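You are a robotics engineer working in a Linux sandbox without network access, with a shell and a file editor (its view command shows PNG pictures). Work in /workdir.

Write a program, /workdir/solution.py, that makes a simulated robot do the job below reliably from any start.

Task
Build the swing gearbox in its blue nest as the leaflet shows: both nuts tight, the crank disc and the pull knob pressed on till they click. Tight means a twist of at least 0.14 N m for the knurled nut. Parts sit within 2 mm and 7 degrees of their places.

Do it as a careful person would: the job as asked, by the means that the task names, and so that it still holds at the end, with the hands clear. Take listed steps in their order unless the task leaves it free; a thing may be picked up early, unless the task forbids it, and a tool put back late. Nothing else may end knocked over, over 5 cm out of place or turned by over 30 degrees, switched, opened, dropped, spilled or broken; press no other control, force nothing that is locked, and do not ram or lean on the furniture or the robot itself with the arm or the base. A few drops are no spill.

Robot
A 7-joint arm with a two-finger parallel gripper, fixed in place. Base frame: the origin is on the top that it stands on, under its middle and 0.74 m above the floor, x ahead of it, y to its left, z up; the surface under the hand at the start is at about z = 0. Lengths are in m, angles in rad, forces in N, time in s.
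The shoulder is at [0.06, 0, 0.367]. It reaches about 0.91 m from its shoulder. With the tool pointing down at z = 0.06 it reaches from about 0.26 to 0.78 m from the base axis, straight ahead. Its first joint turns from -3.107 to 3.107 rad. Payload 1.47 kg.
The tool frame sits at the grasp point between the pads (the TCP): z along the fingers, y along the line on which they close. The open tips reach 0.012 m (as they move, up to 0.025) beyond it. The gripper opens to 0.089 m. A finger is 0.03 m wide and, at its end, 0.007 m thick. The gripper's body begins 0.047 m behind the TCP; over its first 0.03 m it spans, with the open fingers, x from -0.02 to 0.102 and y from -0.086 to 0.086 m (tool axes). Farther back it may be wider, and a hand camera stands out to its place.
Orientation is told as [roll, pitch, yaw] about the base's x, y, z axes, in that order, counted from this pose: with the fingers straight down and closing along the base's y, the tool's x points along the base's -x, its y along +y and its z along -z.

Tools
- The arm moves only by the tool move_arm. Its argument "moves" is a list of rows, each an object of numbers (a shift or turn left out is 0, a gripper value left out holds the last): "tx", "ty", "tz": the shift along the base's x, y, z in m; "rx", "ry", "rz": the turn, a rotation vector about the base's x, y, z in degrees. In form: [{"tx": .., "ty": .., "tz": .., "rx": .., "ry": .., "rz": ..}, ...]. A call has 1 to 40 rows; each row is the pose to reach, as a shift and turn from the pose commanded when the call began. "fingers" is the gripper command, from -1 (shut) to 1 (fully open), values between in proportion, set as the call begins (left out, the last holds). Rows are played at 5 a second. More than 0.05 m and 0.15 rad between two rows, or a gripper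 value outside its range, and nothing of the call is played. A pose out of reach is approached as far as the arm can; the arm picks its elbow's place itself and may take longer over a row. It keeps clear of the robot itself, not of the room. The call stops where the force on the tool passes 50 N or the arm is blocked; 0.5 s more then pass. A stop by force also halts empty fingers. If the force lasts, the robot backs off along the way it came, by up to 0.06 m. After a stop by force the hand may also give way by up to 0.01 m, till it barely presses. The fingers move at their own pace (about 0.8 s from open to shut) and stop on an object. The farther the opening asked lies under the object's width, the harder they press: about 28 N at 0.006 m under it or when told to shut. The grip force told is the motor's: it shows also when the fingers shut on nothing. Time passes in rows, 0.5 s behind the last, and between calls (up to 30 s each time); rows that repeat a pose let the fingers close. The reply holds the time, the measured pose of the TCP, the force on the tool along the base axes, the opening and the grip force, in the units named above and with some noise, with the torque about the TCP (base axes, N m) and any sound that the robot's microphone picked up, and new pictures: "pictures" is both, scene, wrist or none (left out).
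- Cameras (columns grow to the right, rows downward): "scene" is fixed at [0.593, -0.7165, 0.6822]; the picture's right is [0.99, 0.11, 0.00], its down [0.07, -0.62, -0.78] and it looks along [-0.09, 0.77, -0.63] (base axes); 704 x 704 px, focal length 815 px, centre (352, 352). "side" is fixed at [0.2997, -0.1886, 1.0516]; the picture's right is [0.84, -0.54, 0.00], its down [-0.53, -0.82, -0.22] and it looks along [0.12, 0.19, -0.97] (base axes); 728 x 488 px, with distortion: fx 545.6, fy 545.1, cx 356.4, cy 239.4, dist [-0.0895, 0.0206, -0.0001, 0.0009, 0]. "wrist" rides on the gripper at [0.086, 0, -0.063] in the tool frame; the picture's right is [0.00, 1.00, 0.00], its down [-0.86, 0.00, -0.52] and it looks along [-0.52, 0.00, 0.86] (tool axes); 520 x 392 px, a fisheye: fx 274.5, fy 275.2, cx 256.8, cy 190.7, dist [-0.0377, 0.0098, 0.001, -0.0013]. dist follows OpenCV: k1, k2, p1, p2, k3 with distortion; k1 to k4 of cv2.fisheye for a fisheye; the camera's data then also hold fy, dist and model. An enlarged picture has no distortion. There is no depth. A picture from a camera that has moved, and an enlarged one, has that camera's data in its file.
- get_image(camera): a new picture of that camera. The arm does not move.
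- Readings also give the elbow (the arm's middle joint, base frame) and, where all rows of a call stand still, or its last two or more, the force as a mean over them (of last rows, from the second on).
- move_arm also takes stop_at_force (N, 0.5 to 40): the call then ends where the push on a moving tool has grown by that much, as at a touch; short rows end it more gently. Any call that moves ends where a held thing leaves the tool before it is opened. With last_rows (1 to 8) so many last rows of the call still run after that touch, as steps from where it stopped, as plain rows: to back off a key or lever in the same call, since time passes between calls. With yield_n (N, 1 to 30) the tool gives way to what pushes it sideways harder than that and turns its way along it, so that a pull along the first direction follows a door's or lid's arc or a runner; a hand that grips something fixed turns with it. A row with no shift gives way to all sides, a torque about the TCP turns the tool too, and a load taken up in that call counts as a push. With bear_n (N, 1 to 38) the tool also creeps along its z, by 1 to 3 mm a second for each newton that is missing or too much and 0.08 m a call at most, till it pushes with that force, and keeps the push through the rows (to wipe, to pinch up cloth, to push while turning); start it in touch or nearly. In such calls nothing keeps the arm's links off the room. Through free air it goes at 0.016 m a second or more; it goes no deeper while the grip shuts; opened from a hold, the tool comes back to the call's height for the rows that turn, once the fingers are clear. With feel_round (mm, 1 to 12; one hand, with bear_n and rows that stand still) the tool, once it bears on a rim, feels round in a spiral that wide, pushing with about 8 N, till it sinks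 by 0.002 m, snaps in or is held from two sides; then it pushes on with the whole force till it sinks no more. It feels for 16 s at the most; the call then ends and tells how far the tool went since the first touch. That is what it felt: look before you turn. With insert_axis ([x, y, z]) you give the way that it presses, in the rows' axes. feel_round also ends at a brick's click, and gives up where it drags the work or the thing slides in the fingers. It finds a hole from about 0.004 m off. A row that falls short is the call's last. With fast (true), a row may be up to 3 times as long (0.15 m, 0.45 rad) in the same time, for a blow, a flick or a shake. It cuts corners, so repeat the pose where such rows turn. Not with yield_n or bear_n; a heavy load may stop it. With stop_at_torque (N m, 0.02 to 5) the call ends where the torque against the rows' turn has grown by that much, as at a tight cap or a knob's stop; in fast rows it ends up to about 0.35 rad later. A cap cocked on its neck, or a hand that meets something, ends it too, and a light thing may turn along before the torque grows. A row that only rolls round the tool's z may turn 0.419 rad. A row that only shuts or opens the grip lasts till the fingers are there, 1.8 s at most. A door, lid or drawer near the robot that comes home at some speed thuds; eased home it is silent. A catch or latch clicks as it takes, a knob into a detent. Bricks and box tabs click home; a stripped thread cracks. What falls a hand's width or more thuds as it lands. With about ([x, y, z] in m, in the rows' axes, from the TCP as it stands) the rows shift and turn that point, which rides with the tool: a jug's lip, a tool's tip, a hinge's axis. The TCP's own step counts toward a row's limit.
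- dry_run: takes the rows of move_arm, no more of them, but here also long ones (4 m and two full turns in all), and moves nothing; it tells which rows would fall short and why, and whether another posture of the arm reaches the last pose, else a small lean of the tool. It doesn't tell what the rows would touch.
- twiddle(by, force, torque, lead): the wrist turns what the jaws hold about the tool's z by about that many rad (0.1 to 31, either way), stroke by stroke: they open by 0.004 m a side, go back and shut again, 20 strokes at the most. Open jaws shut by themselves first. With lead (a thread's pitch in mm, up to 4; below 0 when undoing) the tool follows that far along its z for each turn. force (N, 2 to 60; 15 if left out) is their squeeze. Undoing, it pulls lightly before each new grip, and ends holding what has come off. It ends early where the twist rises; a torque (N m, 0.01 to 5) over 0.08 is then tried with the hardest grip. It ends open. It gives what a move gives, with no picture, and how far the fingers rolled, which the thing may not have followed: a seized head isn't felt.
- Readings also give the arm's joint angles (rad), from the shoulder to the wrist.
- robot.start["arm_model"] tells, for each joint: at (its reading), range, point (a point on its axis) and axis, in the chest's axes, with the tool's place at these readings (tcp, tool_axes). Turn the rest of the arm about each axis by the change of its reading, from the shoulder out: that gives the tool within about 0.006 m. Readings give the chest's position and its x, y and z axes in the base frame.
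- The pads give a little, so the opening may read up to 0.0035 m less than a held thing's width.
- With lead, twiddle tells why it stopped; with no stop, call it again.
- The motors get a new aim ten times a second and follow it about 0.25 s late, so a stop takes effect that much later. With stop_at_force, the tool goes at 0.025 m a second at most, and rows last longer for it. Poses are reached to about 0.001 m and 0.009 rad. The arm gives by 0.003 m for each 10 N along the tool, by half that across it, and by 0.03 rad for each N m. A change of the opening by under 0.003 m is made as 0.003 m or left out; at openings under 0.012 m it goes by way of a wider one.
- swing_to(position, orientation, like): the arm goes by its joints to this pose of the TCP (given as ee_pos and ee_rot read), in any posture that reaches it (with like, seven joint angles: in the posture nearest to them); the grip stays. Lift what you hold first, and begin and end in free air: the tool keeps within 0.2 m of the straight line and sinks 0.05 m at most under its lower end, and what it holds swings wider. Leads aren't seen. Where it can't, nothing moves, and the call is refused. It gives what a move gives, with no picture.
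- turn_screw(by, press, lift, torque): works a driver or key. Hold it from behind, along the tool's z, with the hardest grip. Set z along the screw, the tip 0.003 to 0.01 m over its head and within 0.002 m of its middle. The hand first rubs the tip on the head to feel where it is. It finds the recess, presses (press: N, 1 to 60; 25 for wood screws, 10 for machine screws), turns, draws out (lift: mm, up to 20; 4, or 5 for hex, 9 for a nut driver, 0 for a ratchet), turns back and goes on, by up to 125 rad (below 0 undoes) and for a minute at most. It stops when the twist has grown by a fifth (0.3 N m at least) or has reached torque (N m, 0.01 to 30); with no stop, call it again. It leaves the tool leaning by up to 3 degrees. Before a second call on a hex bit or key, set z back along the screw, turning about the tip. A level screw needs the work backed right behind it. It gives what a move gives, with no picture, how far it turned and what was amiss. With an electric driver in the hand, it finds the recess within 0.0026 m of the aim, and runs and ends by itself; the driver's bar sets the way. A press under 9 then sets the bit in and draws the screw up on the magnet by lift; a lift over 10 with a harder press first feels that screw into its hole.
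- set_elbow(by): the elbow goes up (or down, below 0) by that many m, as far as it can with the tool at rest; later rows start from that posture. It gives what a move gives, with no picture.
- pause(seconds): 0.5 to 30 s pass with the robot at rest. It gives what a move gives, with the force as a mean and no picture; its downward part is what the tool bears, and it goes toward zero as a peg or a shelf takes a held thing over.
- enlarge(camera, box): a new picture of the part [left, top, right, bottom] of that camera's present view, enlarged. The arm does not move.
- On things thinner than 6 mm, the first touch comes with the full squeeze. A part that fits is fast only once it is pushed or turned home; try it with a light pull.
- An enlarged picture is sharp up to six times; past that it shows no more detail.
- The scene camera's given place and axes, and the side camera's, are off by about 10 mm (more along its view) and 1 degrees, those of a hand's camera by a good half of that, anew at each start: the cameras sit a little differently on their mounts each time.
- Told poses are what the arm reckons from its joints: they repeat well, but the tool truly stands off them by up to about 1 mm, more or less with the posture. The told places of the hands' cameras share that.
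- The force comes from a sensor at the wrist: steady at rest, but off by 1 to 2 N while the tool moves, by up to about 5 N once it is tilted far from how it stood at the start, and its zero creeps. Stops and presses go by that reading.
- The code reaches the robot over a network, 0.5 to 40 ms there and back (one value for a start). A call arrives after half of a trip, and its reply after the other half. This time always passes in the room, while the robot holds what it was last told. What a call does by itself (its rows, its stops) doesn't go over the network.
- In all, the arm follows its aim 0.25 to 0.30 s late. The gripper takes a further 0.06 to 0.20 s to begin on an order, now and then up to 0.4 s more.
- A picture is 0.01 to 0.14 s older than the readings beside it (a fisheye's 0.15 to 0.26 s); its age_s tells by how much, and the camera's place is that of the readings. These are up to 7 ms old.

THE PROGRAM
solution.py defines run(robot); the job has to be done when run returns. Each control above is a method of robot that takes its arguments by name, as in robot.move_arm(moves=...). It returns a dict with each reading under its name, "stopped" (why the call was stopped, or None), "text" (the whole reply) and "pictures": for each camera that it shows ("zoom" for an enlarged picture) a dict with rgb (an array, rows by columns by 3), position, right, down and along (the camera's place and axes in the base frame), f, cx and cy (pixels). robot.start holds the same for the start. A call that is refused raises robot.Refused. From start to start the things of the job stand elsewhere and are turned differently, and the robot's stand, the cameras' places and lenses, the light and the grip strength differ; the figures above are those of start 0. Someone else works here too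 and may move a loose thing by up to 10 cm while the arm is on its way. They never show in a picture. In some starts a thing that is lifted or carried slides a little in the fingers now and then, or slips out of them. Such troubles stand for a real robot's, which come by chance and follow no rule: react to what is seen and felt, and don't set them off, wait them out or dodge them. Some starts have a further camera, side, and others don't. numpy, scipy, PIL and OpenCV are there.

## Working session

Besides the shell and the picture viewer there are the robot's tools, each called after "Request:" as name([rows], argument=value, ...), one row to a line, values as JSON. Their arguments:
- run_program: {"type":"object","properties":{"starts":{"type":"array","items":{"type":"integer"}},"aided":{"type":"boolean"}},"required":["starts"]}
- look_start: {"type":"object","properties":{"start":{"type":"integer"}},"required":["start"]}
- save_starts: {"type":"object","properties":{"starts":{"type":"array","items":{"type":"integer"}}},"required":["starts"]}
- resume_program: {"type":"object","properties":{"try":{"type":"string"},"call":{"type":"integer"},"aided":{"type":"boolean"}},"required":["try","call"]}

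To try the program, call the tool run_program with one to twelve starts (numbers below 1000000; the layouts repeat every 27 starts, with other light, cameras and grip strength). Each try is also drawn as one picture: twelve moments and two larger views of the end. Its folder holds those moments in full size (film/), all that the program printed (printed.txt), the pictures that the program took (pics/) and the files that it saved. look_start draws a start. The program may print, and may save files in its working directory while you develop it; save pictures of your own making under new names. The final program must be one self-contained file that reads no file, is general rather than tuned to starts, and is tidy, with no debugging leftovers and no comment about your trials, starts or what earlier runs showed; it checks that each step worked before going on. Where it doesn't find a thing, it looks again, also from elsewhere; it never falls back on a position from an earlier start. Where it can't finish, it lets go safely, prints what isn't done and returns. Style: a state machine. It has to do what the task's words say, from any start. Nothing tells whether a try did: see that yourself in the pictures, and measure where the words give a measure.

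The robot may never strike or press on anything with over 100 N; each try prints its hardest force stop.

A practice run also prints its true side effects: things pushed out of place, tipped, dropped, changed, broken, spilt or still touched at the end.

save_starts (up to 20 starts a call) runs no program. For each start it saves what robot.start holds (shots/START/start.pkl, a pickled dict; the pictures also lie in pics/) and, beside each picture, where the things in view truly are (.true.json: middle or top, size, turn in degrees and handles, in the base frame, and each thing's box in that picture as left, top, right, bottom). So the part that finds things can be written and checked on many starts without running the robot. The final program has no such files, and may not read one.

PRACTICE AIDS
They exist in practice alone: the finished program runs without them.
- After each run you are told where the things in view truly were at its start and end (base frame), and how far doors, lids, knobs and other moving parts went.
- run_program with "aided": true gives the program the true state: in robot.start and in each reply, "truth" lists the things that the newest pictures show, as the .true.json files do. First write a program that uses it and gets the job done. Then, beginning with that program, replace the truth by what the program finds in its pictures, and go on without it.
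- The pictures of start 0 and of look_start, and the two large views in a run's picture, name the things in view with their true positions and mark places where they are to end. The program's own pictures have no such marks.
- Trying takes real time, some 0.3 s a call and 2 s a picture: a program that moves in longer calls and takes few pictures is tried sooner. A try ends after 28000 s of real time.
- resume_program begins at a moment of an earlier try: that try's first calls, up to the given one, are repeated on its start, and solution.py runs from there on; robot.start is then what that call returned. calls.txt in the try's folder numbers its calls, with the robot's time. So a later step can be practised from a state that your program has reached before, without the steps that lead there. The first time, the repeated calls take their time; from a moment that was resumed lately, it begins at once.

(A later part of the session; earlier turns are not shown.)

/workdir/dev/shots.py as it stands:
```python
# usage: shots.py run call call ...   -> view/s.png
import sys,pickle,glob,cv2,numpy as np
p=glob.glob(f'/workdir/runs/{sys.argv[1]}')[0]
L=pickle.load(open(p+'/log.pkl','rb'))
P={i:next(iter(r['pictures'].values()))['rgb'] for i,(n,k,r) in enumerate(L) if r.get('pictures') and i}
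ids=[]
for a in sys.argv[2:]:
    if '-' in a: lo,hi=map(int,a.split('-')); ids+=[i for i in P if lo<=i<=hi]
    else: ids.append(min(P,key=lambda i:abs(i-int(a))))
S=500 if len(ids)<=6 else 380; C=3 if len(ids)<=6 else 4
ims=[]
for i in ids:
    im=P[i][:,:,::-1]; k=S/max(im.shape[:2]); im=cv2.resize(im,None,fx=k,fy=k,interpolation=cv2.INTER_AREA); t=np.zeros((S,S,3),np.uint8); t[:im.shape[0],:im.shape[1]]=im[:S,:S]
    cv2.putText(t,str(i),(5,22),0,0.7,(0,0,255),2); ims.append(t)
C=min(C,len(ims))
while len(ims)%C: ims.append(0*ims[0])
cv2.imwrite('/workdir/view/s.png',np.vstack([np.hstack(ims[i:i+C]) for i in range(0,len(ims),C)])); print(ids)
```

Request:
run_program(starts=[58,61,62,64,67,68,69,75], aided=true)

```text
start 58: the program ran to its end; ended at 650 s after 271 calls; force stops 0; side effects: none; picture: runs/015_start58/film.png
truly, at the start (base frame, m): crank gear middle [0.762, 0.296, 0.017], turned -32.0 degrees; idler gear middle [0.685, 0.196, 0.01], turned -163.0 degrees; worm gear middle [0.665, 0.38, 0.018], turned 69.0 degrees; steel worm middle [0.636, 0.142, 0.004], turned -37.0 degrees; gearbox cover middle [0.482, 0.026, 0.014], turned -65.0 degrees; knurled nut middle [0.229, 0.244, 0.006], turned 155.0 degrees; knurled nut middle [0.268, -0.076, 0.006], turned -94.0 degrees; crank disc middle [0.325, 0.006, 0.009], turned 91.0 degrees; pull knob middle [0.415, 0.331, 0.01], turned 96.0 degrees; gearbox plate middle [0.536, 0.191, 0.028], turned -128.0 degrees
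truly, at the end (base frame, m): crank gear middle [0.52, 0.171, 0.031], turned -64.0 degrees; idler gear middle [0.536, 0.191, 0.024], turned -113.0 degrees; worm gear middle [0.552, 0.211, 0.032], turned 82.0 degrees; steel worm middle [0.564, 0.226, 0.028], turned -128.0 degrees; gearbox cover middle [0.536, 0.191, 0.027], turned -128.0 degrees; knurled nut middle [0.525, 0.212, 0.045], turned 93.0 degrees; knurled nut middle [0.522, 0.143, 0.045], turned -12.0 degrees; crank disc middle [0.52, 0.171, 0.049], turned -122.0 degrees; pull knob middle [0.552, 0.211, 0.052], turned 116.0 degrees; gearbox plate middle [0.536, 0.191, 0.028], turned -128.0 degrees; gearbox leaflet middle [0.72, -0.003, 0.133], turned -130.0 degrees
The gearbox is built.
calls 272 clock 649.8 wall 1717 cpu 41

start 61: the program ran to its end; ended at 659 s after 288 calls; force stops 0; side effects: none; picture: runs/015_start61/film.png
truly, at the start (base frame, m): crank gear middle [0.302, -0.116, 0.017], turned 162.0 degrees; idler gear middle [0.376, -0.007, 0.01], turned -20.0 degrees; worm gear middle [0.177, 0.165, 0.018], turned 92.0 degrees; steel worm middle [0.222, -0.315, 0.01], turned -1.0 degrees; gearbox cover middle [0.04, -0.527, 0.014], turned 156.0 degrees; knurled nut middle [0.327, -0.258, 0.006], turned 28.0 degrees; knurled nut middle [0.273, -0.422, 0.006], turned -36.0 degrees; crank disc middle [-0.024, -0.209, 0.009], turned -171.0 degrees; pull knob middle [0.123, -0.437, 0.01], turned -84.0 degrees; gearbox plate middle [0.202, -0.218, 0.028], turned -96.0 degrees; gearbox leaflet middle [0.473, -0.284, 0.133], turned -93.0 degrees
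truly, at the end (base frame, m): crank gear middle [0.199, -0.244, 0.031], turned 93.0 degrees; idler gear middle [0.202, -0.218, 0.024], turned -100.0 degrees; worm gear middle [0.205, -0.192, 0.032], turned -19.0 degrees; steel worm middle [0.206, -0.174, 0.028], turned 84.0 degrees; gearbox cover middle [0.202, -0.218, 0.027], turned -96.0 degrees; knurled nut middle [0.216, -0.267, 0.045], turned 12.0 degrees; knurled nut middle [0.181, -0.207, 0.045], turned -52.0 degrees; crank disc middle [0.199, -0.244, 0.049], turned -99.0 degrees; pull knob middle [0.205, -0.192, 0.052], turned -4.0 degrees; gearbox plate middle [0.202, -0.218, 0.028], turned -96.0 degrees; gearbox leaflet middle [0.473, -0.284, 0.133], turned -93.0 degrees
The gearbox is built.
calls 289 clock 658.9 wall 1674 cpu 38

start 62: the program ran to its end; ended at 349 s after 259 calls; force stops 0; side effects: none; picture: runs/015_start62/film.png
truly, at the start (base frame, m): crank gear middle [0.345, -0.054, 0.017], turned 98.0 degrees; idler gear middle [0.271, -0.323, 0.01], turned -135.0 degrees; worm gear middle [0.39, 0.102, 0.018], turned -179.0 degrees; steel worm middle [0.21, -0.316, 0.004], turned -152.0 degrees; gearbox cover middle [0.305, -0.45, 0.014], turned -170.0 degrees; knurled nut middle [0.053, -0.285, 0.006], turned -108.0 degrees; knurled nut middle [0.173, -0.469, 0.006], turned 171.0 degrees; crank disc middle [0.285, -0.066, 0.009], turned 39.0 degrees; pull knob middle [0.037, -0.333, 0.01], turned 142.0 degrees; gearbox leaflet middle [0.49, -0.147, 0.133], turned -94.0 degrees; gearbox plate middle [0.204, -0.142, 0.028], turned -94.0 degrees
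truly, at the end (base frame, m): crank gear middle [0.203, -0.169, 0.031], turned 88.0 degrees; idler gear middle [0.204, -0.143, 0.024], turned -141.0 degrees; worm gear middle [0.206, -0.117, 0.032], turned -159.0 degrees; steel worm middle [0.207, -0.098, 0.028], turned 86.0 degrees; gearbox cover middle [0.204, -0.143, 0.028], turned -94.0 degrees; knurled nut middle [0.184, -0.132, 0.049], turned -96.0 degrees; knurled nut middle [0.192, -0.301, 0.006], turned 106.0 degrees; crank disc middle [0.285, -0.066, 0.009], turned 39.0 degrees; pull knob middle [0.037, -0.333, 0.01], turned 142.0 degrees; gearbox plate middle [0.204, -0.143, 0.028], turned -94.0 degrees; gearbox leaflet middle [0.491, -0.147, 0.133], turned -94.0 degrees
carry: stopped on the way: the held thing left the tool; the commanded pose is now the measured one
regrip: stopped on the way: the arm was blocked (arm near the robot's body); the commanded pose is now the measured one
approach: the knurled nut is no longer where it was
Not done: knurled nut, knurled nut, pull knob, crank disc
calls 260 clock 349.2 wall 655 cpu 49

start 64: the program ran to its end; ended at 653 s after 268 calls; force stops 0; side effects: none; picture: runs/015_start64/film.png
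truly, at the start (base frame, m): crank gear middle [0.102, 0.35, 0.023], turned -130.0 degrees; idler gear middle [0.315, 0.22, 0.01], turned 50.0 degrees; worm gear middle [0.364, 0.175, 0.018], turned -94.0 degrees; steel worm middle [0.199, 0.376, 0.004], turned -155.0 degrees; gearbox cover middle [0.456, -0.142, 0.014], turned 80.0 degrees; knurled nut middle [0.386, 0.013, 0.006], turned 40.0 degrees; knurled nut middle [0.439, 0.055, 0.006], turned 104.0 degrees; crank disc middle [0.336, -0.007, 0.009], turned 154.0 degrees; pull knob middle [0.487, 0.038, 0.01], turned -10.0 degrees
truly, at the end (base frame, m): crank gear middle [0.263, 0.119, 0.031], turned 126.0 degrees; idler gear middle [0.244, 0.136, 0.024], turned 109.0 degrees; worm gear middle [0.224, 0.153, 0.032], turned -47.0 degrees; steel worm middle [0.21, 0.165, 0.028], turned -41.0 degrees; gearbox cover middle [0.244, 0.137, 0.027], turned -41.0 degrees; knurled nut middle [0.223, 0.126, 0.045], turned 95.0 degrees; knurled nut middle [0.292, 0.12, 0.045], turned 161.0 degrees; crank disc middle [0.263, 0.119, 0.049], turned -55.0 degrees; pull knob middle [0.224, 0.153, 0.052], turned 0.0 degrees; gearbox plate middle [0.244, 0.136, 0.028], turned -41.0 degrees; gearbox leaflet middle [0.437, 0.337, 0.133], turned -39.0 degrees
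The gearbox is built.
calls 269 clock 653.3 wall 1690 cpu 37

start 67: the program ran to its end; ended at 771 s after 335 calls; force stops 0; side effects: none; picture: runs/015_start67/film.png
truly, at the start (base frame, m): crank gear middle [0.895, -0.032, 0.017], turned -18.0 degrees; idler gear middle [0.755, -0.036, 0.01], turned 125.0 degrees; worm gear middle [0.637, 0.046, 0.018], turned -88.0 degrees; steel worm middle [0.629, 0.203, 0.004], turned 59.0 degrees; gearbox cover middle [0.428, 0.08, 0.014], turned -115.0 degrees; knurled nut middle [0.66, 0.268, 0.006], turned 163.0 degrees; knurled nut middle [0.58, 0.27, 0.006], turned -4.0 degrees; crank disc middle [0.74, 0.235, 0.009], turned -3.0 degrees; pull knob middle [0.592, 0.07, 0.01], turned 12.0 degrees; gearbox leaflet middle [0.76, -0.199, 0.133], turned 177.0 degrees
truly, at the end (base frame, m): crank gear middle [0.747, 0.081, 0.031], turned 35.0 degrees; idler gear middle [0.773, 0.08, 0.024], turned 163.0 degrees; worm gear middle [0.799, 0.078, 0.032], turned 109.0 degrees; steel worm middle [0.818, 0.077, 0.028], turned -3.0 degrees; gearbox cover middle [0.773, 0.079, 0.027], turned 177.0 degrees; knurled nut middle [0.783, 0.101, 0.045], turned 164.0 degrees; knurled nut middle [0.725, 0.063, 0.045], turned -69.0 degrees; crank disc middle [0.747, 0.081, 0.049], turned 173.0 degrees; pull knob middle [0.799, 0.078, 0.052], turned 9.0 degrees; gearbox plate middle [0.773, 0.08, 0.028], turned 177.0 degrees; gearbox leaflet middle [0.76, -0.199, 0.133], turned 177.0 degrees
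insert: the yellow idler gear did not go into its place
insert: the yellow idler gear did not go into its place
carry: the cover slipped out of the fingers
The gearbox is built.
calls 336 clock 770.6 wall 1996 cpu 48

start 68: the program ran to its end; ended at 712 s after 317 calls; force stops 0; side effects: none; picture: runs/015_start68/film.png
truly, at the start (base frame, m): crank gear middle [0.111, 0.349, 0.021], turned -122.0 degrees; idler gear middle [0.367, 0.361, 0.01], turned 24.0 degrees; worm gear middle [0.465, 0.364, 0.018], turned 38.0 degrees; steel worm middle [0.251, 0.347, 0.004], turned -87.0 degrees; gearbox cover middle [0.533, 0.159, 0.014], turned -60.0 degrees; knurled nut middle [0.613, 0.256, 0.006], turned -14.0 degrees; knurled nut middle [0.396, 0.057, 0.006], turned 146.0 degrees; crank disc middle [0.671, 0.002, 0.009], turned 115.0 degrees; pull knob middle [0.519, 0.303, 0.01], turned 34.0 degrees; gearbox plate middle [0.359, 0.237, 0.028], turned -5.0 degrees; gearbox leaflet middle [0.351, 0.522, 0.133], turned -5.0 degrees
truly, at the end (base frame, m): crank gear middle [0.385, 0.235, 0.031], turned -179.0 degrees; idler gear middle [0.359, 0.238, 0.024], turned 35.0 degrees; worm gear middle [0.333, 0.24, 0.032], turned 67.0 degrees; steel worm middle [0.314, 0.241, 0.028], turned -5.0 degrees; gearbox cover middle [0.359, 0.238, 0.027], turned -5.0 degrees; knurled nut middle [0.348, 0.217, 0.045], turned 4.0 degrees; knurled nut middle [0.407, 0.253, 0.045], turned -142.0 degrees; crank disc middle [0.385, 0.235, 0.049], turned -1.0 degrees; pull knob middle [0.333, 0.24, 0.052], turned 48.0 degrees; gearbox plate middle [0.359, 0.238, 0.028], turned -5.0 degrees; gearbox leaflet middle [0.351, 0.522, 0.133], turned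 -5.0 degrees
carry: stopped on the way: the held thing left the tool; the commanded pose is now the measured one
carry: stopped on the way: the held thing left the tool; the commanded pose is now the measured one
set_down: stopped on the way: the held thing left the tool; the commanded pose is now the measured one
The gearbox is built.
calls 318 clock 712.2 wall 1829 cpu 34

start 69: the program ran to its end; ended at 632 s after 261 calls; force stops 0; side effects: none; picture: runs/015_start69/film.png
truly, at the start (base frame, m): crank gear middle [0.021, 0.315, 0.017], turned 110.0 degrees; idler gear middle [0.164, 0.404, 0.01], turned -87.0 degrees; worm gear middle [0.257, 0.296, 0.018], turned -113.0 degrees; steel worm middle [0.299, 0.218, 0.004], turned 74.0 degrees; gearbox cover middle [0.386, 0.173, 0.014], turned -6.0 degrees; knurled nut middle [0.337, 0.28, 0.006], turned 34.0 degrees; knurled nut middle [0.43, -0.069, 0.006], turned 116.0 degrees; crank disc middle [0.319, 0.012, 0.009], turned -7.0 degrees; pull knob middle [0.487, -0.106, 0.01], turned -154.0 degrees; gearbox leaflet middle [0.479, 0.33, 0.133], turned -41.0 degrees; gearbox plate middle [0.264, 0.141, 0.028], turned -41.0 degrees
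truly, at the end (base frame, m): crank gear middle [0.283, 0.124, 0.031], turned 101.0 degrees; idler gear middle [0.264, 0.141, 0.024], turned -168.0 degrees; worm gear middle [0.245, 0.159, 0.032], turned -142.0 degrees; steel worm middle [0.231, 0.17, 0.028], turned -41.0 degrees; gearbox cover middle [0.264, 0.141, 0.027], turned -41.0 degrees; knurled nut middle [0.243, 0.131, 0.045], turned 19.0 degrees; knurled nut middle [0.312, 0.124, 0.045], turned 150.0 degrees; crank disc middle [0.283, 0.124, 0.049], turned -61.0 degrees; pull knob middle [0.245, 0.159, 0.052], turned -83.0 degrees; gearbox plate middle [0.264, 0.141, 0.028], turned -41.0 degrees; gearbox leaflet middle [0.479, 0.33, 0.133], turned -41.0 degrees
The gearbox is built.
calls 262 clock 632.5 wall 1678 cpu 35

start 75: the program ran to its end; ended at 348 s after 245 calls; force stops 0; side effects: none; picture: runs/015_start75/film.png
truly, at the start (base frame, m): crank gear middle [0.509, 0.027, 0.017], turned -124.0 degrees; idler gear middle [0.178, 0.163, 0.01], turned 7.0 degrees; worm gear middle [0.377, 0.109, 0.024], turned -153.0 degrees; steel worm middle [0.296, 0.176, 0.01], turned -116.0 degrees; gearbox cover middle [0.574, -0.227, 0.014], turned -179.0 degrees; knurled nut middle [0.607, -0.112, 0.006], turned 14.0 degrees; knurled nut middle [0.631, -0.075, 0.006], turned 162.0 degrees; crank disc middle [0.561, -0.075, 0.009], turned -24.0 degrees; pull knob middle [0.561, -0.357, 0.01], turned 140.0 degrees; gearbox leaflet middle [0.642, 0.133, 0.133], turned -47.0 degrees; gearbox plate middle [0.448, -0.073, 0.028], turned -48.0 degrees
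truly, at the end (base frame, m): crank gear middle [0.466, -0.092, 0.031], turned -124.0 degrees; idler gear middle [0.361, -0.153, 0.01], turned 50.0 degrees; worm gear middle [0.381, 0.109, 0.024], turned -146.0 degrees; steel worm middle [0.419, -0.039, 0.028], turned 132.0 degrees; gearbox cover middle [0.574, -0.227, 0.014], turned -179.0 degrees; knurled nut middle [0.607, -0.112, 0.006], turned 14.0 degrees; knurled nut middle [0.631, -0.075, 0.006], turned 162.0 degrees; crank disc middle [0.561, -0.075, 0.009], turned -24.0 degrees; pull knob middle [0.561, -0.357, 0.01], turned 140.0 degrees; gearbox plate middle [0.448, -0.073, 0.028], turned -48.0 degrees; gearbox leaflet middle [0.642, 0.133, 0.133], turned -47.0 degrees
carry: stopped on the way: the held thing left the tool; the commanded pose is now the measured one
insert: the yellow idler gear did not go into its place
check: the yellow idler gear does not sit in its place
insert: the yellow idler gear did not go into its place
insert: the yellow idler gear did not go into its place
insert: the yellow idler gear did not go into its place
insert: the yellow idler gear did not go into its place
insert: the yellow idler gear did not go into its place
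Not done: yellow idler gear, white gear, cover, knurled nut, knurled nut, pull knob, crank disc
calls 246 clock 347.6 wall 775 cpu 46
```

```bash
cd /workdir && awk '/STEP yellow/{f=1} f' runs/015_start75/debug.txt | cut -c1-215 | head -120
```

```text
STEP yellow idler gear
STATE find
  #61 swing  t76.7 w121 c7 p[0.162, 0.2474, 0.1225] r[0.24 0.11 2.11] F[0.1, -0.5, -0.4] o0.02 g0.1    dq 0.20
  #63 enlarge
identify yellow idler gear [[0.7, 0.99], [0.71, 0.99]] 2 0.7 0.99 [0.178 0.162 0.011] 0
STATE approach
  #64 swing  t82.3 w130 c10 p[0.2083, 0.2675, 0.112] r[ 0.16 -0.12  2.89] F[0.0, -0.1, -0.2] o0.02 g0.1    dq 0.16
  #65 swing  t84.2 w132 c10 p[0.1942, 0.1719, 0.0714] r[-0.   -0.14 -2.58] F[0.1, -0.3, -0.5] o0.02 g0.1    dq 0.25
grip 0.012 8 3.34 5.43 [ 0.989  0.033 -0.063  2.998  0.212  0.247  0.152]
  #67 enlarge
identify yellow idler gear [[0.67, 0.92], [0.68, 0.92]] 2 0.67 0.92 [0.179 0.163 0.011] 0
STATE grasp
  #68 move_1  t86.4 w136 c10 p[0.1956, 0.1736, 0.074] r[-0.   -0.14 -2.58] F[0.0, -0.6, -0.3] o0.02 g0.1   
  #69 move_7 {'stop_at_force': 3.5} t88.3 w138 c10 p[0.1909, 0.1712, 0.0392] r[-0.   -0.14 -2.58] F[-0.4, -0.4, -0.4] o0.02 g0.0   
  #70 move_1 {'fingers': -0.91} t89.5 w140 c10 p[0.1914, 0.1703, 0.0391] r[-0.   -0.14 -2.58] F[-0.1, -0.7, -0.2] o0.012 g18.4 {'mean force': [-0.26, -0.47, -0.25]}  
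  #71 move_4 {'stop_at_force': 12} t91.8 w144 c10 p[0.1908, 0.1703, 0.0824] r[-0.   -0.14 -2.58] F[0.0, -0.3, -0.4] o0.012 g19.3   
STATE carry
  #72 swing  t93.5 w146 c10 p[0.3653, 0.1008, 0.0893] r[-0.   -0.14 -2.17] F[-0.4, 1.7, -0.6] o0.0044 g0.2  the held thing left the tool; the commanded pose is now the measured one  dq 0.65
TROUBLE stopped on the way: the held thing left the tool; the commanded pose is now the measured one
STATE recover
  #73 move_1 {'fingers': -0.721} t94.5 w148 c10 p[0.3631, 0.1031, 0.089] r[-0.   -0.14 -2.17] F[-0.1, -0.5, -0.2] o0.0124 g0.1 {'mean force': [-0.21, -0.29, -0.2]}  
STATE find
STATE look_round
  #74 swing  t95.9 w149 c10 p[0.3878, 0.1077, 0.2467] r[-0.    0.   -2.79] F[-0.5, -0.2, -0.4] o0.0124 g0.1    dq 0.01
  #76 get_image
STATE find
  #77 swing  t98.4 w153 c11 p[0.3193, 0.0762, 0.1369] r[-0.    0.   -3.14] F[0.0, -0.2, -0.2] o0.0124 g0.1    dq 0.04
  #79 enlarge
identify yellow idler gear [[0.32, 0.84], [0.39, 0.84]] 2 0.32 0.84 [0.369 0.079 0.016] 0
STATE approach
  #80 move_1 {'fingers': -0.528} t101.0 w156 c11 p[0.3194, 0.0763, 0.137] r[-0.    0.   -3.14] F[-0.3, 0.0, -0.2] o0.0212 g0.0 {'mean force': [-0.05, -0.05, -0.29]}  
  #81 swing  t102.3 w158 c11 p[0.3588, 0.0753, 0.0698] r[ 0.    0.   -2.75] F[0.0, -0.6, -0.4] o0.0212 g0.0    dq 0.03
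grip 0.012 0 1.12 1.63 [ 0.248  0.189 -0.001  2.81  -0.001  0.143 -0.142]
  #83 enlarge
identify yellow idler gear [[0.27, 0.58], [0.3, 0.59], [0.49, 0.94]] 39 0.49 0.94 [0.371 0.077 0.021] 37
STATE approach
  #84 swing  t112.6 w176 c19 p[0.3781, 0.044, 0.0876] r[-0.24 -0.17 -2.59] F[-0.2, -0.6, -1.0] o0.0212 g0.0    dq 0.00
  #85 swing  t114.0 w178 c19 p[0.4066, 0.0523, 0.0753] r[-0.65  0.01 -2.42] F[0.0, -0.5, -1.0] o0.0212 g0.0    dq 0.01
grip 0.012 0 1.12 3.39 [-0.218  0.491  0.13   2.261  0.473  0.939 -1.192]
  #87 enlarge
identify yellow idler gear [[0.22, 0.46], [0.26, 0.61], [0.42, 0.94]] 39 0.42 0.94 [0.37  0.077 0.02 ] 34
STATE grasp
  #88 move_1  t124.2 w197 c28 p[0.4038, 0.0528, 0.0757] r[-0.58  0.01 -2.43] F[-0.3, -0.9, -0.9] o0.0212 g0.1   
  #89 move_9 {'stop_at_force': 3.5} t126.6 w200 c28 p[0.3876, 0.073, 0.042] r[-0.58  0.01 -2.43] F[-0.7, -0.9, -0.8] o0.0212 g0.2   
  #90 move_1 {'fingers': -0.91} t127.8 w202 c28 p[0.3877, 0.0731, 0.042] r[-0.58  0.01 -2.43] F[-0.7, -0.9, -0.6] o0.0132 g21.5 {'mean force': [-0.63, -0.97, -0.72]}  
  #91 move_4 {'stop_at_force': 12} t129.9 w205 c28 p[0.3876, 0.0721, 0.0793] r[-0.58  0.01 -2.43] F[-0.2, -0.4, -0.9] o0.0132 g21.4   
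STATE carry
  #92 swing  t131.0 w207 c28 p[0.4171, -0.0065, 0.0999] r[-0.27  0.04 -2.17] F[-0.2, -0.3, -0.6] o0.0132 g21.5    dq 0.04
  #93 swing  t132.1 w209 c28 p[0.4514, -0.0613, 0.0906] r[ 0.    0.   -1.88] F[-0.3, 0.2, -0.3] o0.0132 g21.8    dq 0.01
STATE aim
  #95 enlarge
held [(np.float64(0.48), array([-0.1, -0. , -0.1]), array([0. , 0.3, 0. ])), (np.float64(0.49), array([ 2.8, -0. , -2.3]), array([-0. ,  0.1, -0. ]))]
  #96 enlarge
sight 0.67 [-0.26 -0.25  0.27 -0.01  0.07 -0.02 -0.12  0.1  -0.07]
  #97 move_1  t134.2 w214 c28 p[0.4511, -0.0611, 0.0906] r[ 0.    0.   -1.88] F[-0.4, 0.0, -0.4] o0.0132 g21.2   
STATE insert
  #98 move_5 {'stop_at_force': 3.5} t135.8 w217 c28 p[0.4508, -0.0612, 0.0677] r[ 0.    0.   -1.88] F[0.1, 0.2, -0.3] o0.0132 g21.1   
  #99 move_12 {'stop_at_force': 3.5} t138.3 w222 c28 p[0.4505, -0.0616, 0.053] r[ 0.    0.   -1.88] F[-0.3, -0.3, 0.2] o0.0132 g21.0  stopped in row 10: the force on the tool changed by as much as was asked; the com
  #100 move_4 {'stop_at_force': 10} t139.7 w225 c28 p[0.4507, -0.0616, 0.053] r[ 0.    0.   -1.88] F[-0.1, -0.3, 0.3] o0.0132 g20.6  stopped in row 4: the force on the tool changed by as much as was asked; the comma
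height 3.3 [-0.1 -0.2]
  #102 enlarge
held [(np.float64(0.46), array([0.3, 0.3, 0.2]), array([-0. , -0.2, -0. ])), (np.float64(0.46), array([0.1, 0.3, 0.4]), array([-0. , -0.3, -0. ]))]
  #103 move_3 {'bear_n': 8, 'feel_round': 3, 'insert_axis': [0, 0, -1]} t149.7 w255 c28 p[0.4507, -0.0628, 0.053] r[ 0.    0.   -1.87] F[-0.2, 0.0, -0.3] o0.0132 g20.8 {'mean force': [-1.1, -0.6, 7.61]} stopped in r
height 3.3 [-0.1 -1.4]
  #105 enlarge
held [(np.float64(0.46), array([-0.3,  0.1, -0. ]), array([ 0. , -0.4,  0. ])), (np.float64(0.45), array([ 2.8,  0.2, -2.5]), array([ 0.1,  3.2, -0.1]))]
TROUBLE the yellow idler gear did not go into its place
STATE recover
  #106 move_4 {'stop_at_force': 12} t152.9 w264 c28 p[0.4508, -0.0622, 0.0903] r[ 0.    0.   -1.87] F[-0.7, 0.0, -0.7] o0.0132 g20.7   
STATE carry
  #107 swing  t153.7 w265 c28 p[0.4506, -0.0616, 0.0901] r[ 0.    0.   -1.88] F[-0.2, -0.1, -0.4] o0.0132 g21.2    dq 0.03
STATE aim
  #109 enlarge
held [(np.float64(0.51), array([-0.3, -0.4,  0.1]), array([ 0. , -0.1,  0. ])), (np.float64(0.51), array([-0.6, -0.4,  0.4]), array([ 0. , -0.2,  0. ]))]
  #110 enlarge
sight 0.67 [ 0.    0.07  0.25  0.    0.14  0.01  0.74 -0.44 -0.07]
  #111 move_1  t155.8 w270 c29 p[0.4518, -0.0624, 0.0912] r[ 0.    0.   -1.88] F[-0.1, -0.1, -0.4] o0.0132 g20.9   
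STATE insert
  #112 move_5 {'stop_at_force': 3.5} t157.4 w273 c29 p[0.4512, -0.0622, 0.068] r[ 0.    0.   -1.88] F[-0.5, 0.1, -0.4] o0.0132 g21.4   
  #113 move_11 {'stop_at_force': 3.5} t159.8 w279 c29 p[0.4513, -0.0618, 0.0528] r[ 0.    0.   -1.88] F[-0.4, -0.1, 0.0] o0.0132 g21.7  stopped in row 10: the force on the tool changed by as much as was asked; the c
  #114 move_4 {'stop_at_force': 10} t161.2 w283 c29 p[0.4513, -0.0618, 0.0527] r[ 0.    0.   -1.88] F[-0.6, 0.2, 0.7] o0.0132 g20.8  stopped in row 4: the force on the tool changed by as much as was asked; the comma
height 2.6 [0.  0.3]
  #115 move_1 {'fingers': -0.524} t162.2 w285 c29 p[0.4513, -0.0618, 0.0527] r[ 0.    0.   -1.88] F[-0.2, 0.0, -0.1] o0.0212 g0.1 {'mean force': [-0.24, 0.05, -0.03]}  
  #116 move_3  t163.3 w286 c29 p[0.4511, -0.062, 0.0803] r[ 0.    0.   -1.88] F[-0.3, 0.0, -0.6] o0.0212 g0.1   
STATE check
  #118 enlarge
sight 0.71 [-0.05  0.19  0.3  -0.    0.09 -0.   -0.16  0.66 -0.05]
check 0.5 [0.1 0.8 3.5] 1.3 False
  #119 swing  t169.5 w293 c29 p[0.4389, -0.0818, 0.0762] r[-0.   0.   0.7] F[-1.0, 0.1, -0.4] o0.0212 g0.0    dq 0.05
  #121 enlarge
sight 0.68 [ 0.14  0.28  0.15  0.01 -0.02  0.04 -0.08 -0.12  0.38]
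check 0.49 [-0.3 -0.4  3.4] 0.3 False
  #122 swing  t176.6 w301 c29 p[0.441, -0.0632, 0.0759] r[-0.    0.   -1.05] F[-0.4, -0.7, -0.1] o0.0212 g0.0    dq 0.04
  #124 enlarge
sight 0.68 [ 0.18  0.15  0.2   0.01  0.3  -0.04 -0.13 -0.11 -0.33]
check 0.57 [-0.   0.5  3.5] 1.1 False
  #125 swing  t181.7 w307 c30 p[0.4574, -0.0796, 0.0762] r[0.   0.   2.44] F[-0.2, -0.4, -0.5] o0.0212 g0.1    dq 0.02
  #127 enlarge
sight 0.68 [-0.08  0.49 -0.12 -0.13 -0.16 -0.05  0.1   0.04  0.31]
check 0.43 [ 0.6 -0.1  3.3] 0.4 False
TROUBLE the yellow idler gear does not sit in its place
STATE recover
  #128 move_1  t183.8 w310 c30 p[0.4572, -0.08, 0.0797] r[ 0.   -0.    2.44] F[-0.5, -0.7, -0.4] o0.0212 g0.0   
STATE find
STATE look_round
  #129 swing  t185.2 w311 c30 p[0.471, -0.103, 0.2474] r[-0.    0.    2.09] F[-0.4, -0.3, -0.1] o0.0212 g0.0    dq 0.09
  #131 get_image
STATE find
  #132 swing  t187.7 w315 c30 p[0.4107, -0.0053, 0.1492] r[0.  0.  2.1] F[-0.5, -0.5, -0.2] o0.0212 g0.1    dq 0.03
  #134 enlarge
identify yellow idler gear [[0.5, 0.49], [0.53, 0.49], [0.37, 0.48]] 39 0.5 0.49 [ 0.448 -0.072  0.022] 0
STATE approach
  #135 swing  t194.3 w325 c34 p[0.453, -0.0622, 0.0794] r[0.01 0.   1.09] F[-0.1, -0.6, -0.6] o0.0212 g0.0    dq 0.02
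grip 0.012 0 1.12 1.65 [-0.16   0.323  0.003  2.504  0.005  0.316  1.891]
  #137 enlarge
identify yellow idler gear [[0.5, 0.48], [0.52, 0.47], [0.3, 0.47]] 39 0.5 0.48 [ 0.448 -0.072  0.026] 0
STATE grasp
  #138 move_1  t202.8 w342 c41 p[0.4533, -0.0631, 0.0817] r[-0.01  0.    1.09] F[-0.1, -0.2, -0.9] o0.0212 g0.1   
  #139 move_6 {'stop_at_force': 3.5} t204.6 w344 c41 p[0.4541, -0.0626, 0.0522] r[-0.01  0.    1.09] F[-0.3, -0.4, -0.7] o0.0212 g0.0   
  #140 move_1 {'fingers': -0.91} t205.6 w347 c41 p[0.453, -0.0631, 0.0522] r[-0.    0.    1.09] F[-0.8, -0.3, -0.3] o0.0132 g21.8 {'mean force': [-0.62, -0.39, -0.43]}  
```

```bash
cd /workdir && python dev/shots.py 015_start75 67 79 83 87 95 118; awk '/STEP yellow/{f=1} /STEP white/{f=0} f' runs/015_start67/debug.txt | grep -v "^STATE" | cut -c1-180 | head -70
```

```text
[67, 79, 83, 87, 95, 118]
STEP yellow idler gear
  #84 swing  t120.2 w202 c16 p[0.7313, -0.0744, 0.1311] r[ 0.    0.   -2.09] F[0.2, -0.2, 0.2] o0.0201 g0.2    dq 0.02
  #86 enlarge
identify yellow idler gear [[0.69, 1.0], [0.72, 1.0]] 2 0.69 1.0 [ 0.757 -0.036  0.011] 0
  #87 swing  t123.1 w206 c16 p[0.755, -0.0459, 0.0695] r[ 0.    0.   -1.79] F[0.2, 0.5, -0.3] o0.0201 g0.0    dq 0.04
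grip 0.012 0 1.12 1.97 [-0.069  1.155  0.     0.989  0.     0.997 -1.418]
  #89 enlarge
identify yellow idler gear [[0.71, 0.93], [0.72, 0.93], [0.72, 0.93]] 3 0.72 0.93 [ 0.756 -0.035  0.012] 1
  #90 move_1  t126.2 w210 c17 p[0.7531, -0.0473, 0.0733] r[ 0.01 -0.   -1.79] F[-0.1, 0.1, -0.1] o0.0201 g0.2   
  #91 move_7 {'stop_at_force': 3.5} t128.2 w212 c17 p[0.7534, -0.0455, 0.0392] r[ 0.01 -0.   -1.79] F[0.1, 0.1, 0.2] o0.0201 g0.1   
  #92 move_1 {'fingers': -0.91} t129.4 w215 c17 p[0.7533, -0.0455, 0.039] r[ 0.   -0.01 -1.79] F[0.0, 0.1, -0.1] o0.0117 g18.2 {'mean force': [-0.13, 0.06, 0.13]}  
  #93 move_4 {'stop_at_force': 12} t131.6 w219 c17 p[0.7533, -0.0456, 0.081] r[ 0.   -0.01 -1.79] F[-0.2, 0.1, -0.2] o0.0117 g18.4   
  #94 swing  t132.7 w221 c17 p[0.7709, 0.0099, 0.1025] r[ 0.   -0.01 -1.62] F[-0.2, -0.2, 0.3] o0.0117 g18.7    dq 0.02
  #95 swing  t133.7 w224 c17 p[0.7762, 0.0686, 0.0924] r[-0.   -0.01 -1.45] F[-0.2, 0.5, -0.3] o0.0117 g18.8    dq 0.06
  #97 enlarge
held [(np.float64(0.65), array([-0.2,  0.3, -0.2]), array([-0.2,  0.5,  0.1])), (np.float64(0.65), array([-0.1,  0.3, -0.2]), array([-0.2,  0.6,  0.1]))]
  #98 enlarge
sight 0.65 [-0.17 -0.38  0.09 -0.07 -0.19 -0.   -0.07  0.23  0.19]
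  #99 move_1  t135.9 w229 c17 p[0.7764, 0.0685, 0.0924] r[-0.   -0.02 -1.44] F[-0.1, -0.1, -0.1] o0.0117 g18.7   
  #100 move_5 {'stop_at_force': 3.5} t137.4 w232 c17 p[0.7764, 0.0685, 0.0694] r[-0.   -0.02 -1.44] F[-0.2, 0.1, -0.1] o0.0117 g18.9   
  #101 move_12 {'stop_at_force': 3.5} t138.7 w236 c17 p[0.7762, 0.0689, 0.0673] r[-0.   -0.02 -1.44] F[-0.5, 0.3, 0.2] o0.0117 g18.8  stopped in row 4: the force on the tool change
  #102 move_10 {'stop_at_force': 10} t140.4 w241 c17 p[0.7771, 0.0686, 0.0669] r[-0.   -0.02 -1.44] F[-0.1, 0.1, 0.0] o0.0117 g18.5  stopped in row 5: the force on the tool changed
height 15.6 [0.9 0.4]
  #104 enlarge
held [(np.float64(0.65), array([-0.1, -0.2, -0. ]), array([ 0.2,  1.7, -0.3])), (np.float64(0.65), array([-0. , -0.2, -0. ]), array([ 0.2,  2.1, -0.3]))]
  #105 move_3 {'bear_n': 8, 'feel_round': 3, 'insert_axis': [0, 0, -1]} t144.9 w257 c17 p[0.7761, 0.0687, 0.0595] r[-0.01 -0.01 -1.44] F[-0.4, 0.6, 0.7] o0.0117 g18.5 {'mean force'
height 8.2 [-0.1  0.5]
  #107 enlarge
held [(np.float64(0.58), array([-0.2, -0.1,  0.1]), array([ 0.1,  1.7, -0.2])), (np.float64(0.59), array([-0.1, -0.1,  0. ]), array([ 0.1,  2.3, -0.2]))]
TROUBLE the yellow idler gear did not go into its place
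  #108 move_3 {'stop_at_force': 12} t148.1 w267 c17 p[0.7762, 0.0684, 0.0922] r[-0.01 -0.01 -1.44] F[-0.1, 0.0, 0.0] o0.0117 g18.8   
  #109 swing  t149.3 w269 c17 p[0.7796, 0.0711, 0.0931] r[-0.   -0.08 -1.1 ] F[-0.1, 0.0, -0.1] o0.0117 g18.6    dq 0.03
  #111 enlarge
held [(np.float64(0.66), array([ 0.7,  0.2, -0.3]), array([ 0.1,  0.7, -0.4])), (np.float64(0.68), array([ 0.8,  0.2, -0.4]), array([ 0.1,  1.3, -0.5]))]
  #112 enlarge
sight 0.62 [ 0.   -0.17  0.12 -0.04 -0.2   0.05  0.14 -0.07  0.07]
  #113 move_1  t151.4 w275 c18 p[0.7786, 0.0709, 0.0922] r[ 0.   -0.09 -1.1 ] F[-0.3, -0.1, -0.4] o0.0117 g18.6   
  #114 move_5 {'stop_at_force': 3.5} t153.0 w278 c18 p[0.779, 0.0712, 0.07] r[ 0.   -0.09 -1.1 ] F[-0.1, 0.1, 0.2] o0.0117 g18.7   
  #115 move_12 {'stop_at_force': 3.5} t154.4 w281 c18 p[0.7793, 0.0714, 0.0673] r[ 0.   -0.09 -1.1 ] F[-0.7, 0.0, 0.3] o0.0117 g18.4  stopped in row 4: the force on the tool change
  #116 move_10 {'stop_at_force': 10} t156.0 w286 c18 p[0.7797, 0.0711, 0.0669] r[ 0.   -0.09 -1.1 ] F[-0.3, 0.1, 0.1] o0.0117 g19.1  stopped in row 5: the force on the tool changed
height 15.0 [0.9 0.3]
  #118 enlarge
held [(np.float64(0.56), array([ 0.4, -0.1, -0.6]), array([ 0.1,  1.6, -0.3])), (np.float64(0.63), array([ 0.5, -0.2, -0.1]), array([ 0.3,  4.1, -1.4]))]
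  #119 move_3 {'bear_n': 8, 'feel_round': 3, 'insert_axis': [0, 0, -1]} t160.0 w298 c18 p[0.7785, 0.0712, 0.0599] r[ 0.   -0.08 -1.09] F[-0.2, 0.4, 0.9] o0.0117 g18.6 {'mean force'
height 8.0 [-0.3  0.4]
  #121 enlarge
held [(np.float64(0.68), array([-0. , -0.3,  0.4]), array([ 0.1,  1.9, -0.5])), (np.float64(0.69), array([ 0.2, -0.3,  0.4]), array([ 0.1,  2.8, -0.6]))]
TROUBLE the yellow idler gear did not go into its place
  #122 move_3 {'stop_at_force': 12} t163.1 w307 c18 p[0.7783, 0.0709, 0.0933] r[ 0.01 -0.08 -1.09] F[-0.4, 0.0, -0.2] o0.0117 g19.1   
  #123 swing  t163.9 w309 c18 p[0.7787, 0.0724, 0.0941] r[ 0.   -0.15 -1.12] F[-0.8, 0.9, 0.1] o0.0117 g18.8    dq 0.02
  #125 enlarge
held [(np.float64(0.69), array([ 0. ,  0.3, -0.2]), array([ 0.1,  0.9, -0.4])), (np.float64(0.69), array([ 0.1,  0.3, -0.2]), array([ 0.1,  1.3, -0.4]))]
  #126 enlarge
sight 0.64 [-0.14 -0.52  0.23 -0.1  -0.18  0.02  0.15 -0.02 -0.01]
  #127 move_1  t166.1 w315 c18 p[0.778, 0.0717, 0.0932] r[ 0.01 -0.17 -1.13] F[-0.4, 0.2, -0.2] o0.0117 g18.8   
  #128 move_5 {'stop_at_force': 3.5} t167.7 w318 c18 p[0.7778, 0.072, 0.0707] r[ 0.01 -0.17 -1.13] F[-0.4, 0.2, 0.0] o0.0117 g18.3   
  #129 move_12 {'stop_at_force': 3.5} t169.1 w322 c18 p[0.7779, 0.0726, 0.0677] r[ 0.01 -0.17 -1.13] F[-0.8, 0.5, 0.2] o0.0117 g19.1  stopped in row 5: the force on the tool change
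  #130 move_10 {'stop_at_force': 10} t170.8 w327 c18 p[0.7783, 0.0721, 0.0673] r[ 0.01 -0.17 -1.13] F[-0.4, 0.1, -0.4] o0.012 g18.9  stopped in row 6: the force on the tool changed
height 15.0 [0.7 0.1]
  #132 enlarge
held [(np.float64(0.54), array([ 0.5, -0.4, -0.7]), array([ 0. ,  1.5, -0.2])), (np.float64(0.63), array([ 0.7, -0.5, -0.2]), array([ 0.2,  4.6, -1.9]))]
  #133 move_3 {'bear_n': 8, 'feel_round': 3, 'insert_axis': [0, 0, -1]} t175.5 w343 c18 p[0.7766, 0.0731, 0.0528] r[ 0.01 -0.17 -1.12] F[-0.4, 0.2, 1.1] o0.0117 g19.0 {'mean force'
height 0.5 [-1.   1.1]
  #134 move_1 {'fingers': -0.557} t177.1 w346 c18 p[0.7766, 0.0731, 0.0528] r[ 0.01 -0.17 -1.12] F[-0.4, 0.1, 0.2] o0.0201 g0.3 {'mean force': [-0.31, 0.16, 0.33]}  
  #135 move_3  t178.2 w347 c18 p[0.7755, 0.073, 0.082] r[ 0.01 -0.17 -1.12] F[-0.4, 0.3, -0.2] o0.0201 g0.1   
  #137 enlarge
sight 0.65 [-0.22 -0.49  0.   -0.1  -0.19  0.03 -0.03 -0.05 -0.05]
check 0.65 [-0.5 -0.1 -0.1] 0.2 False
```

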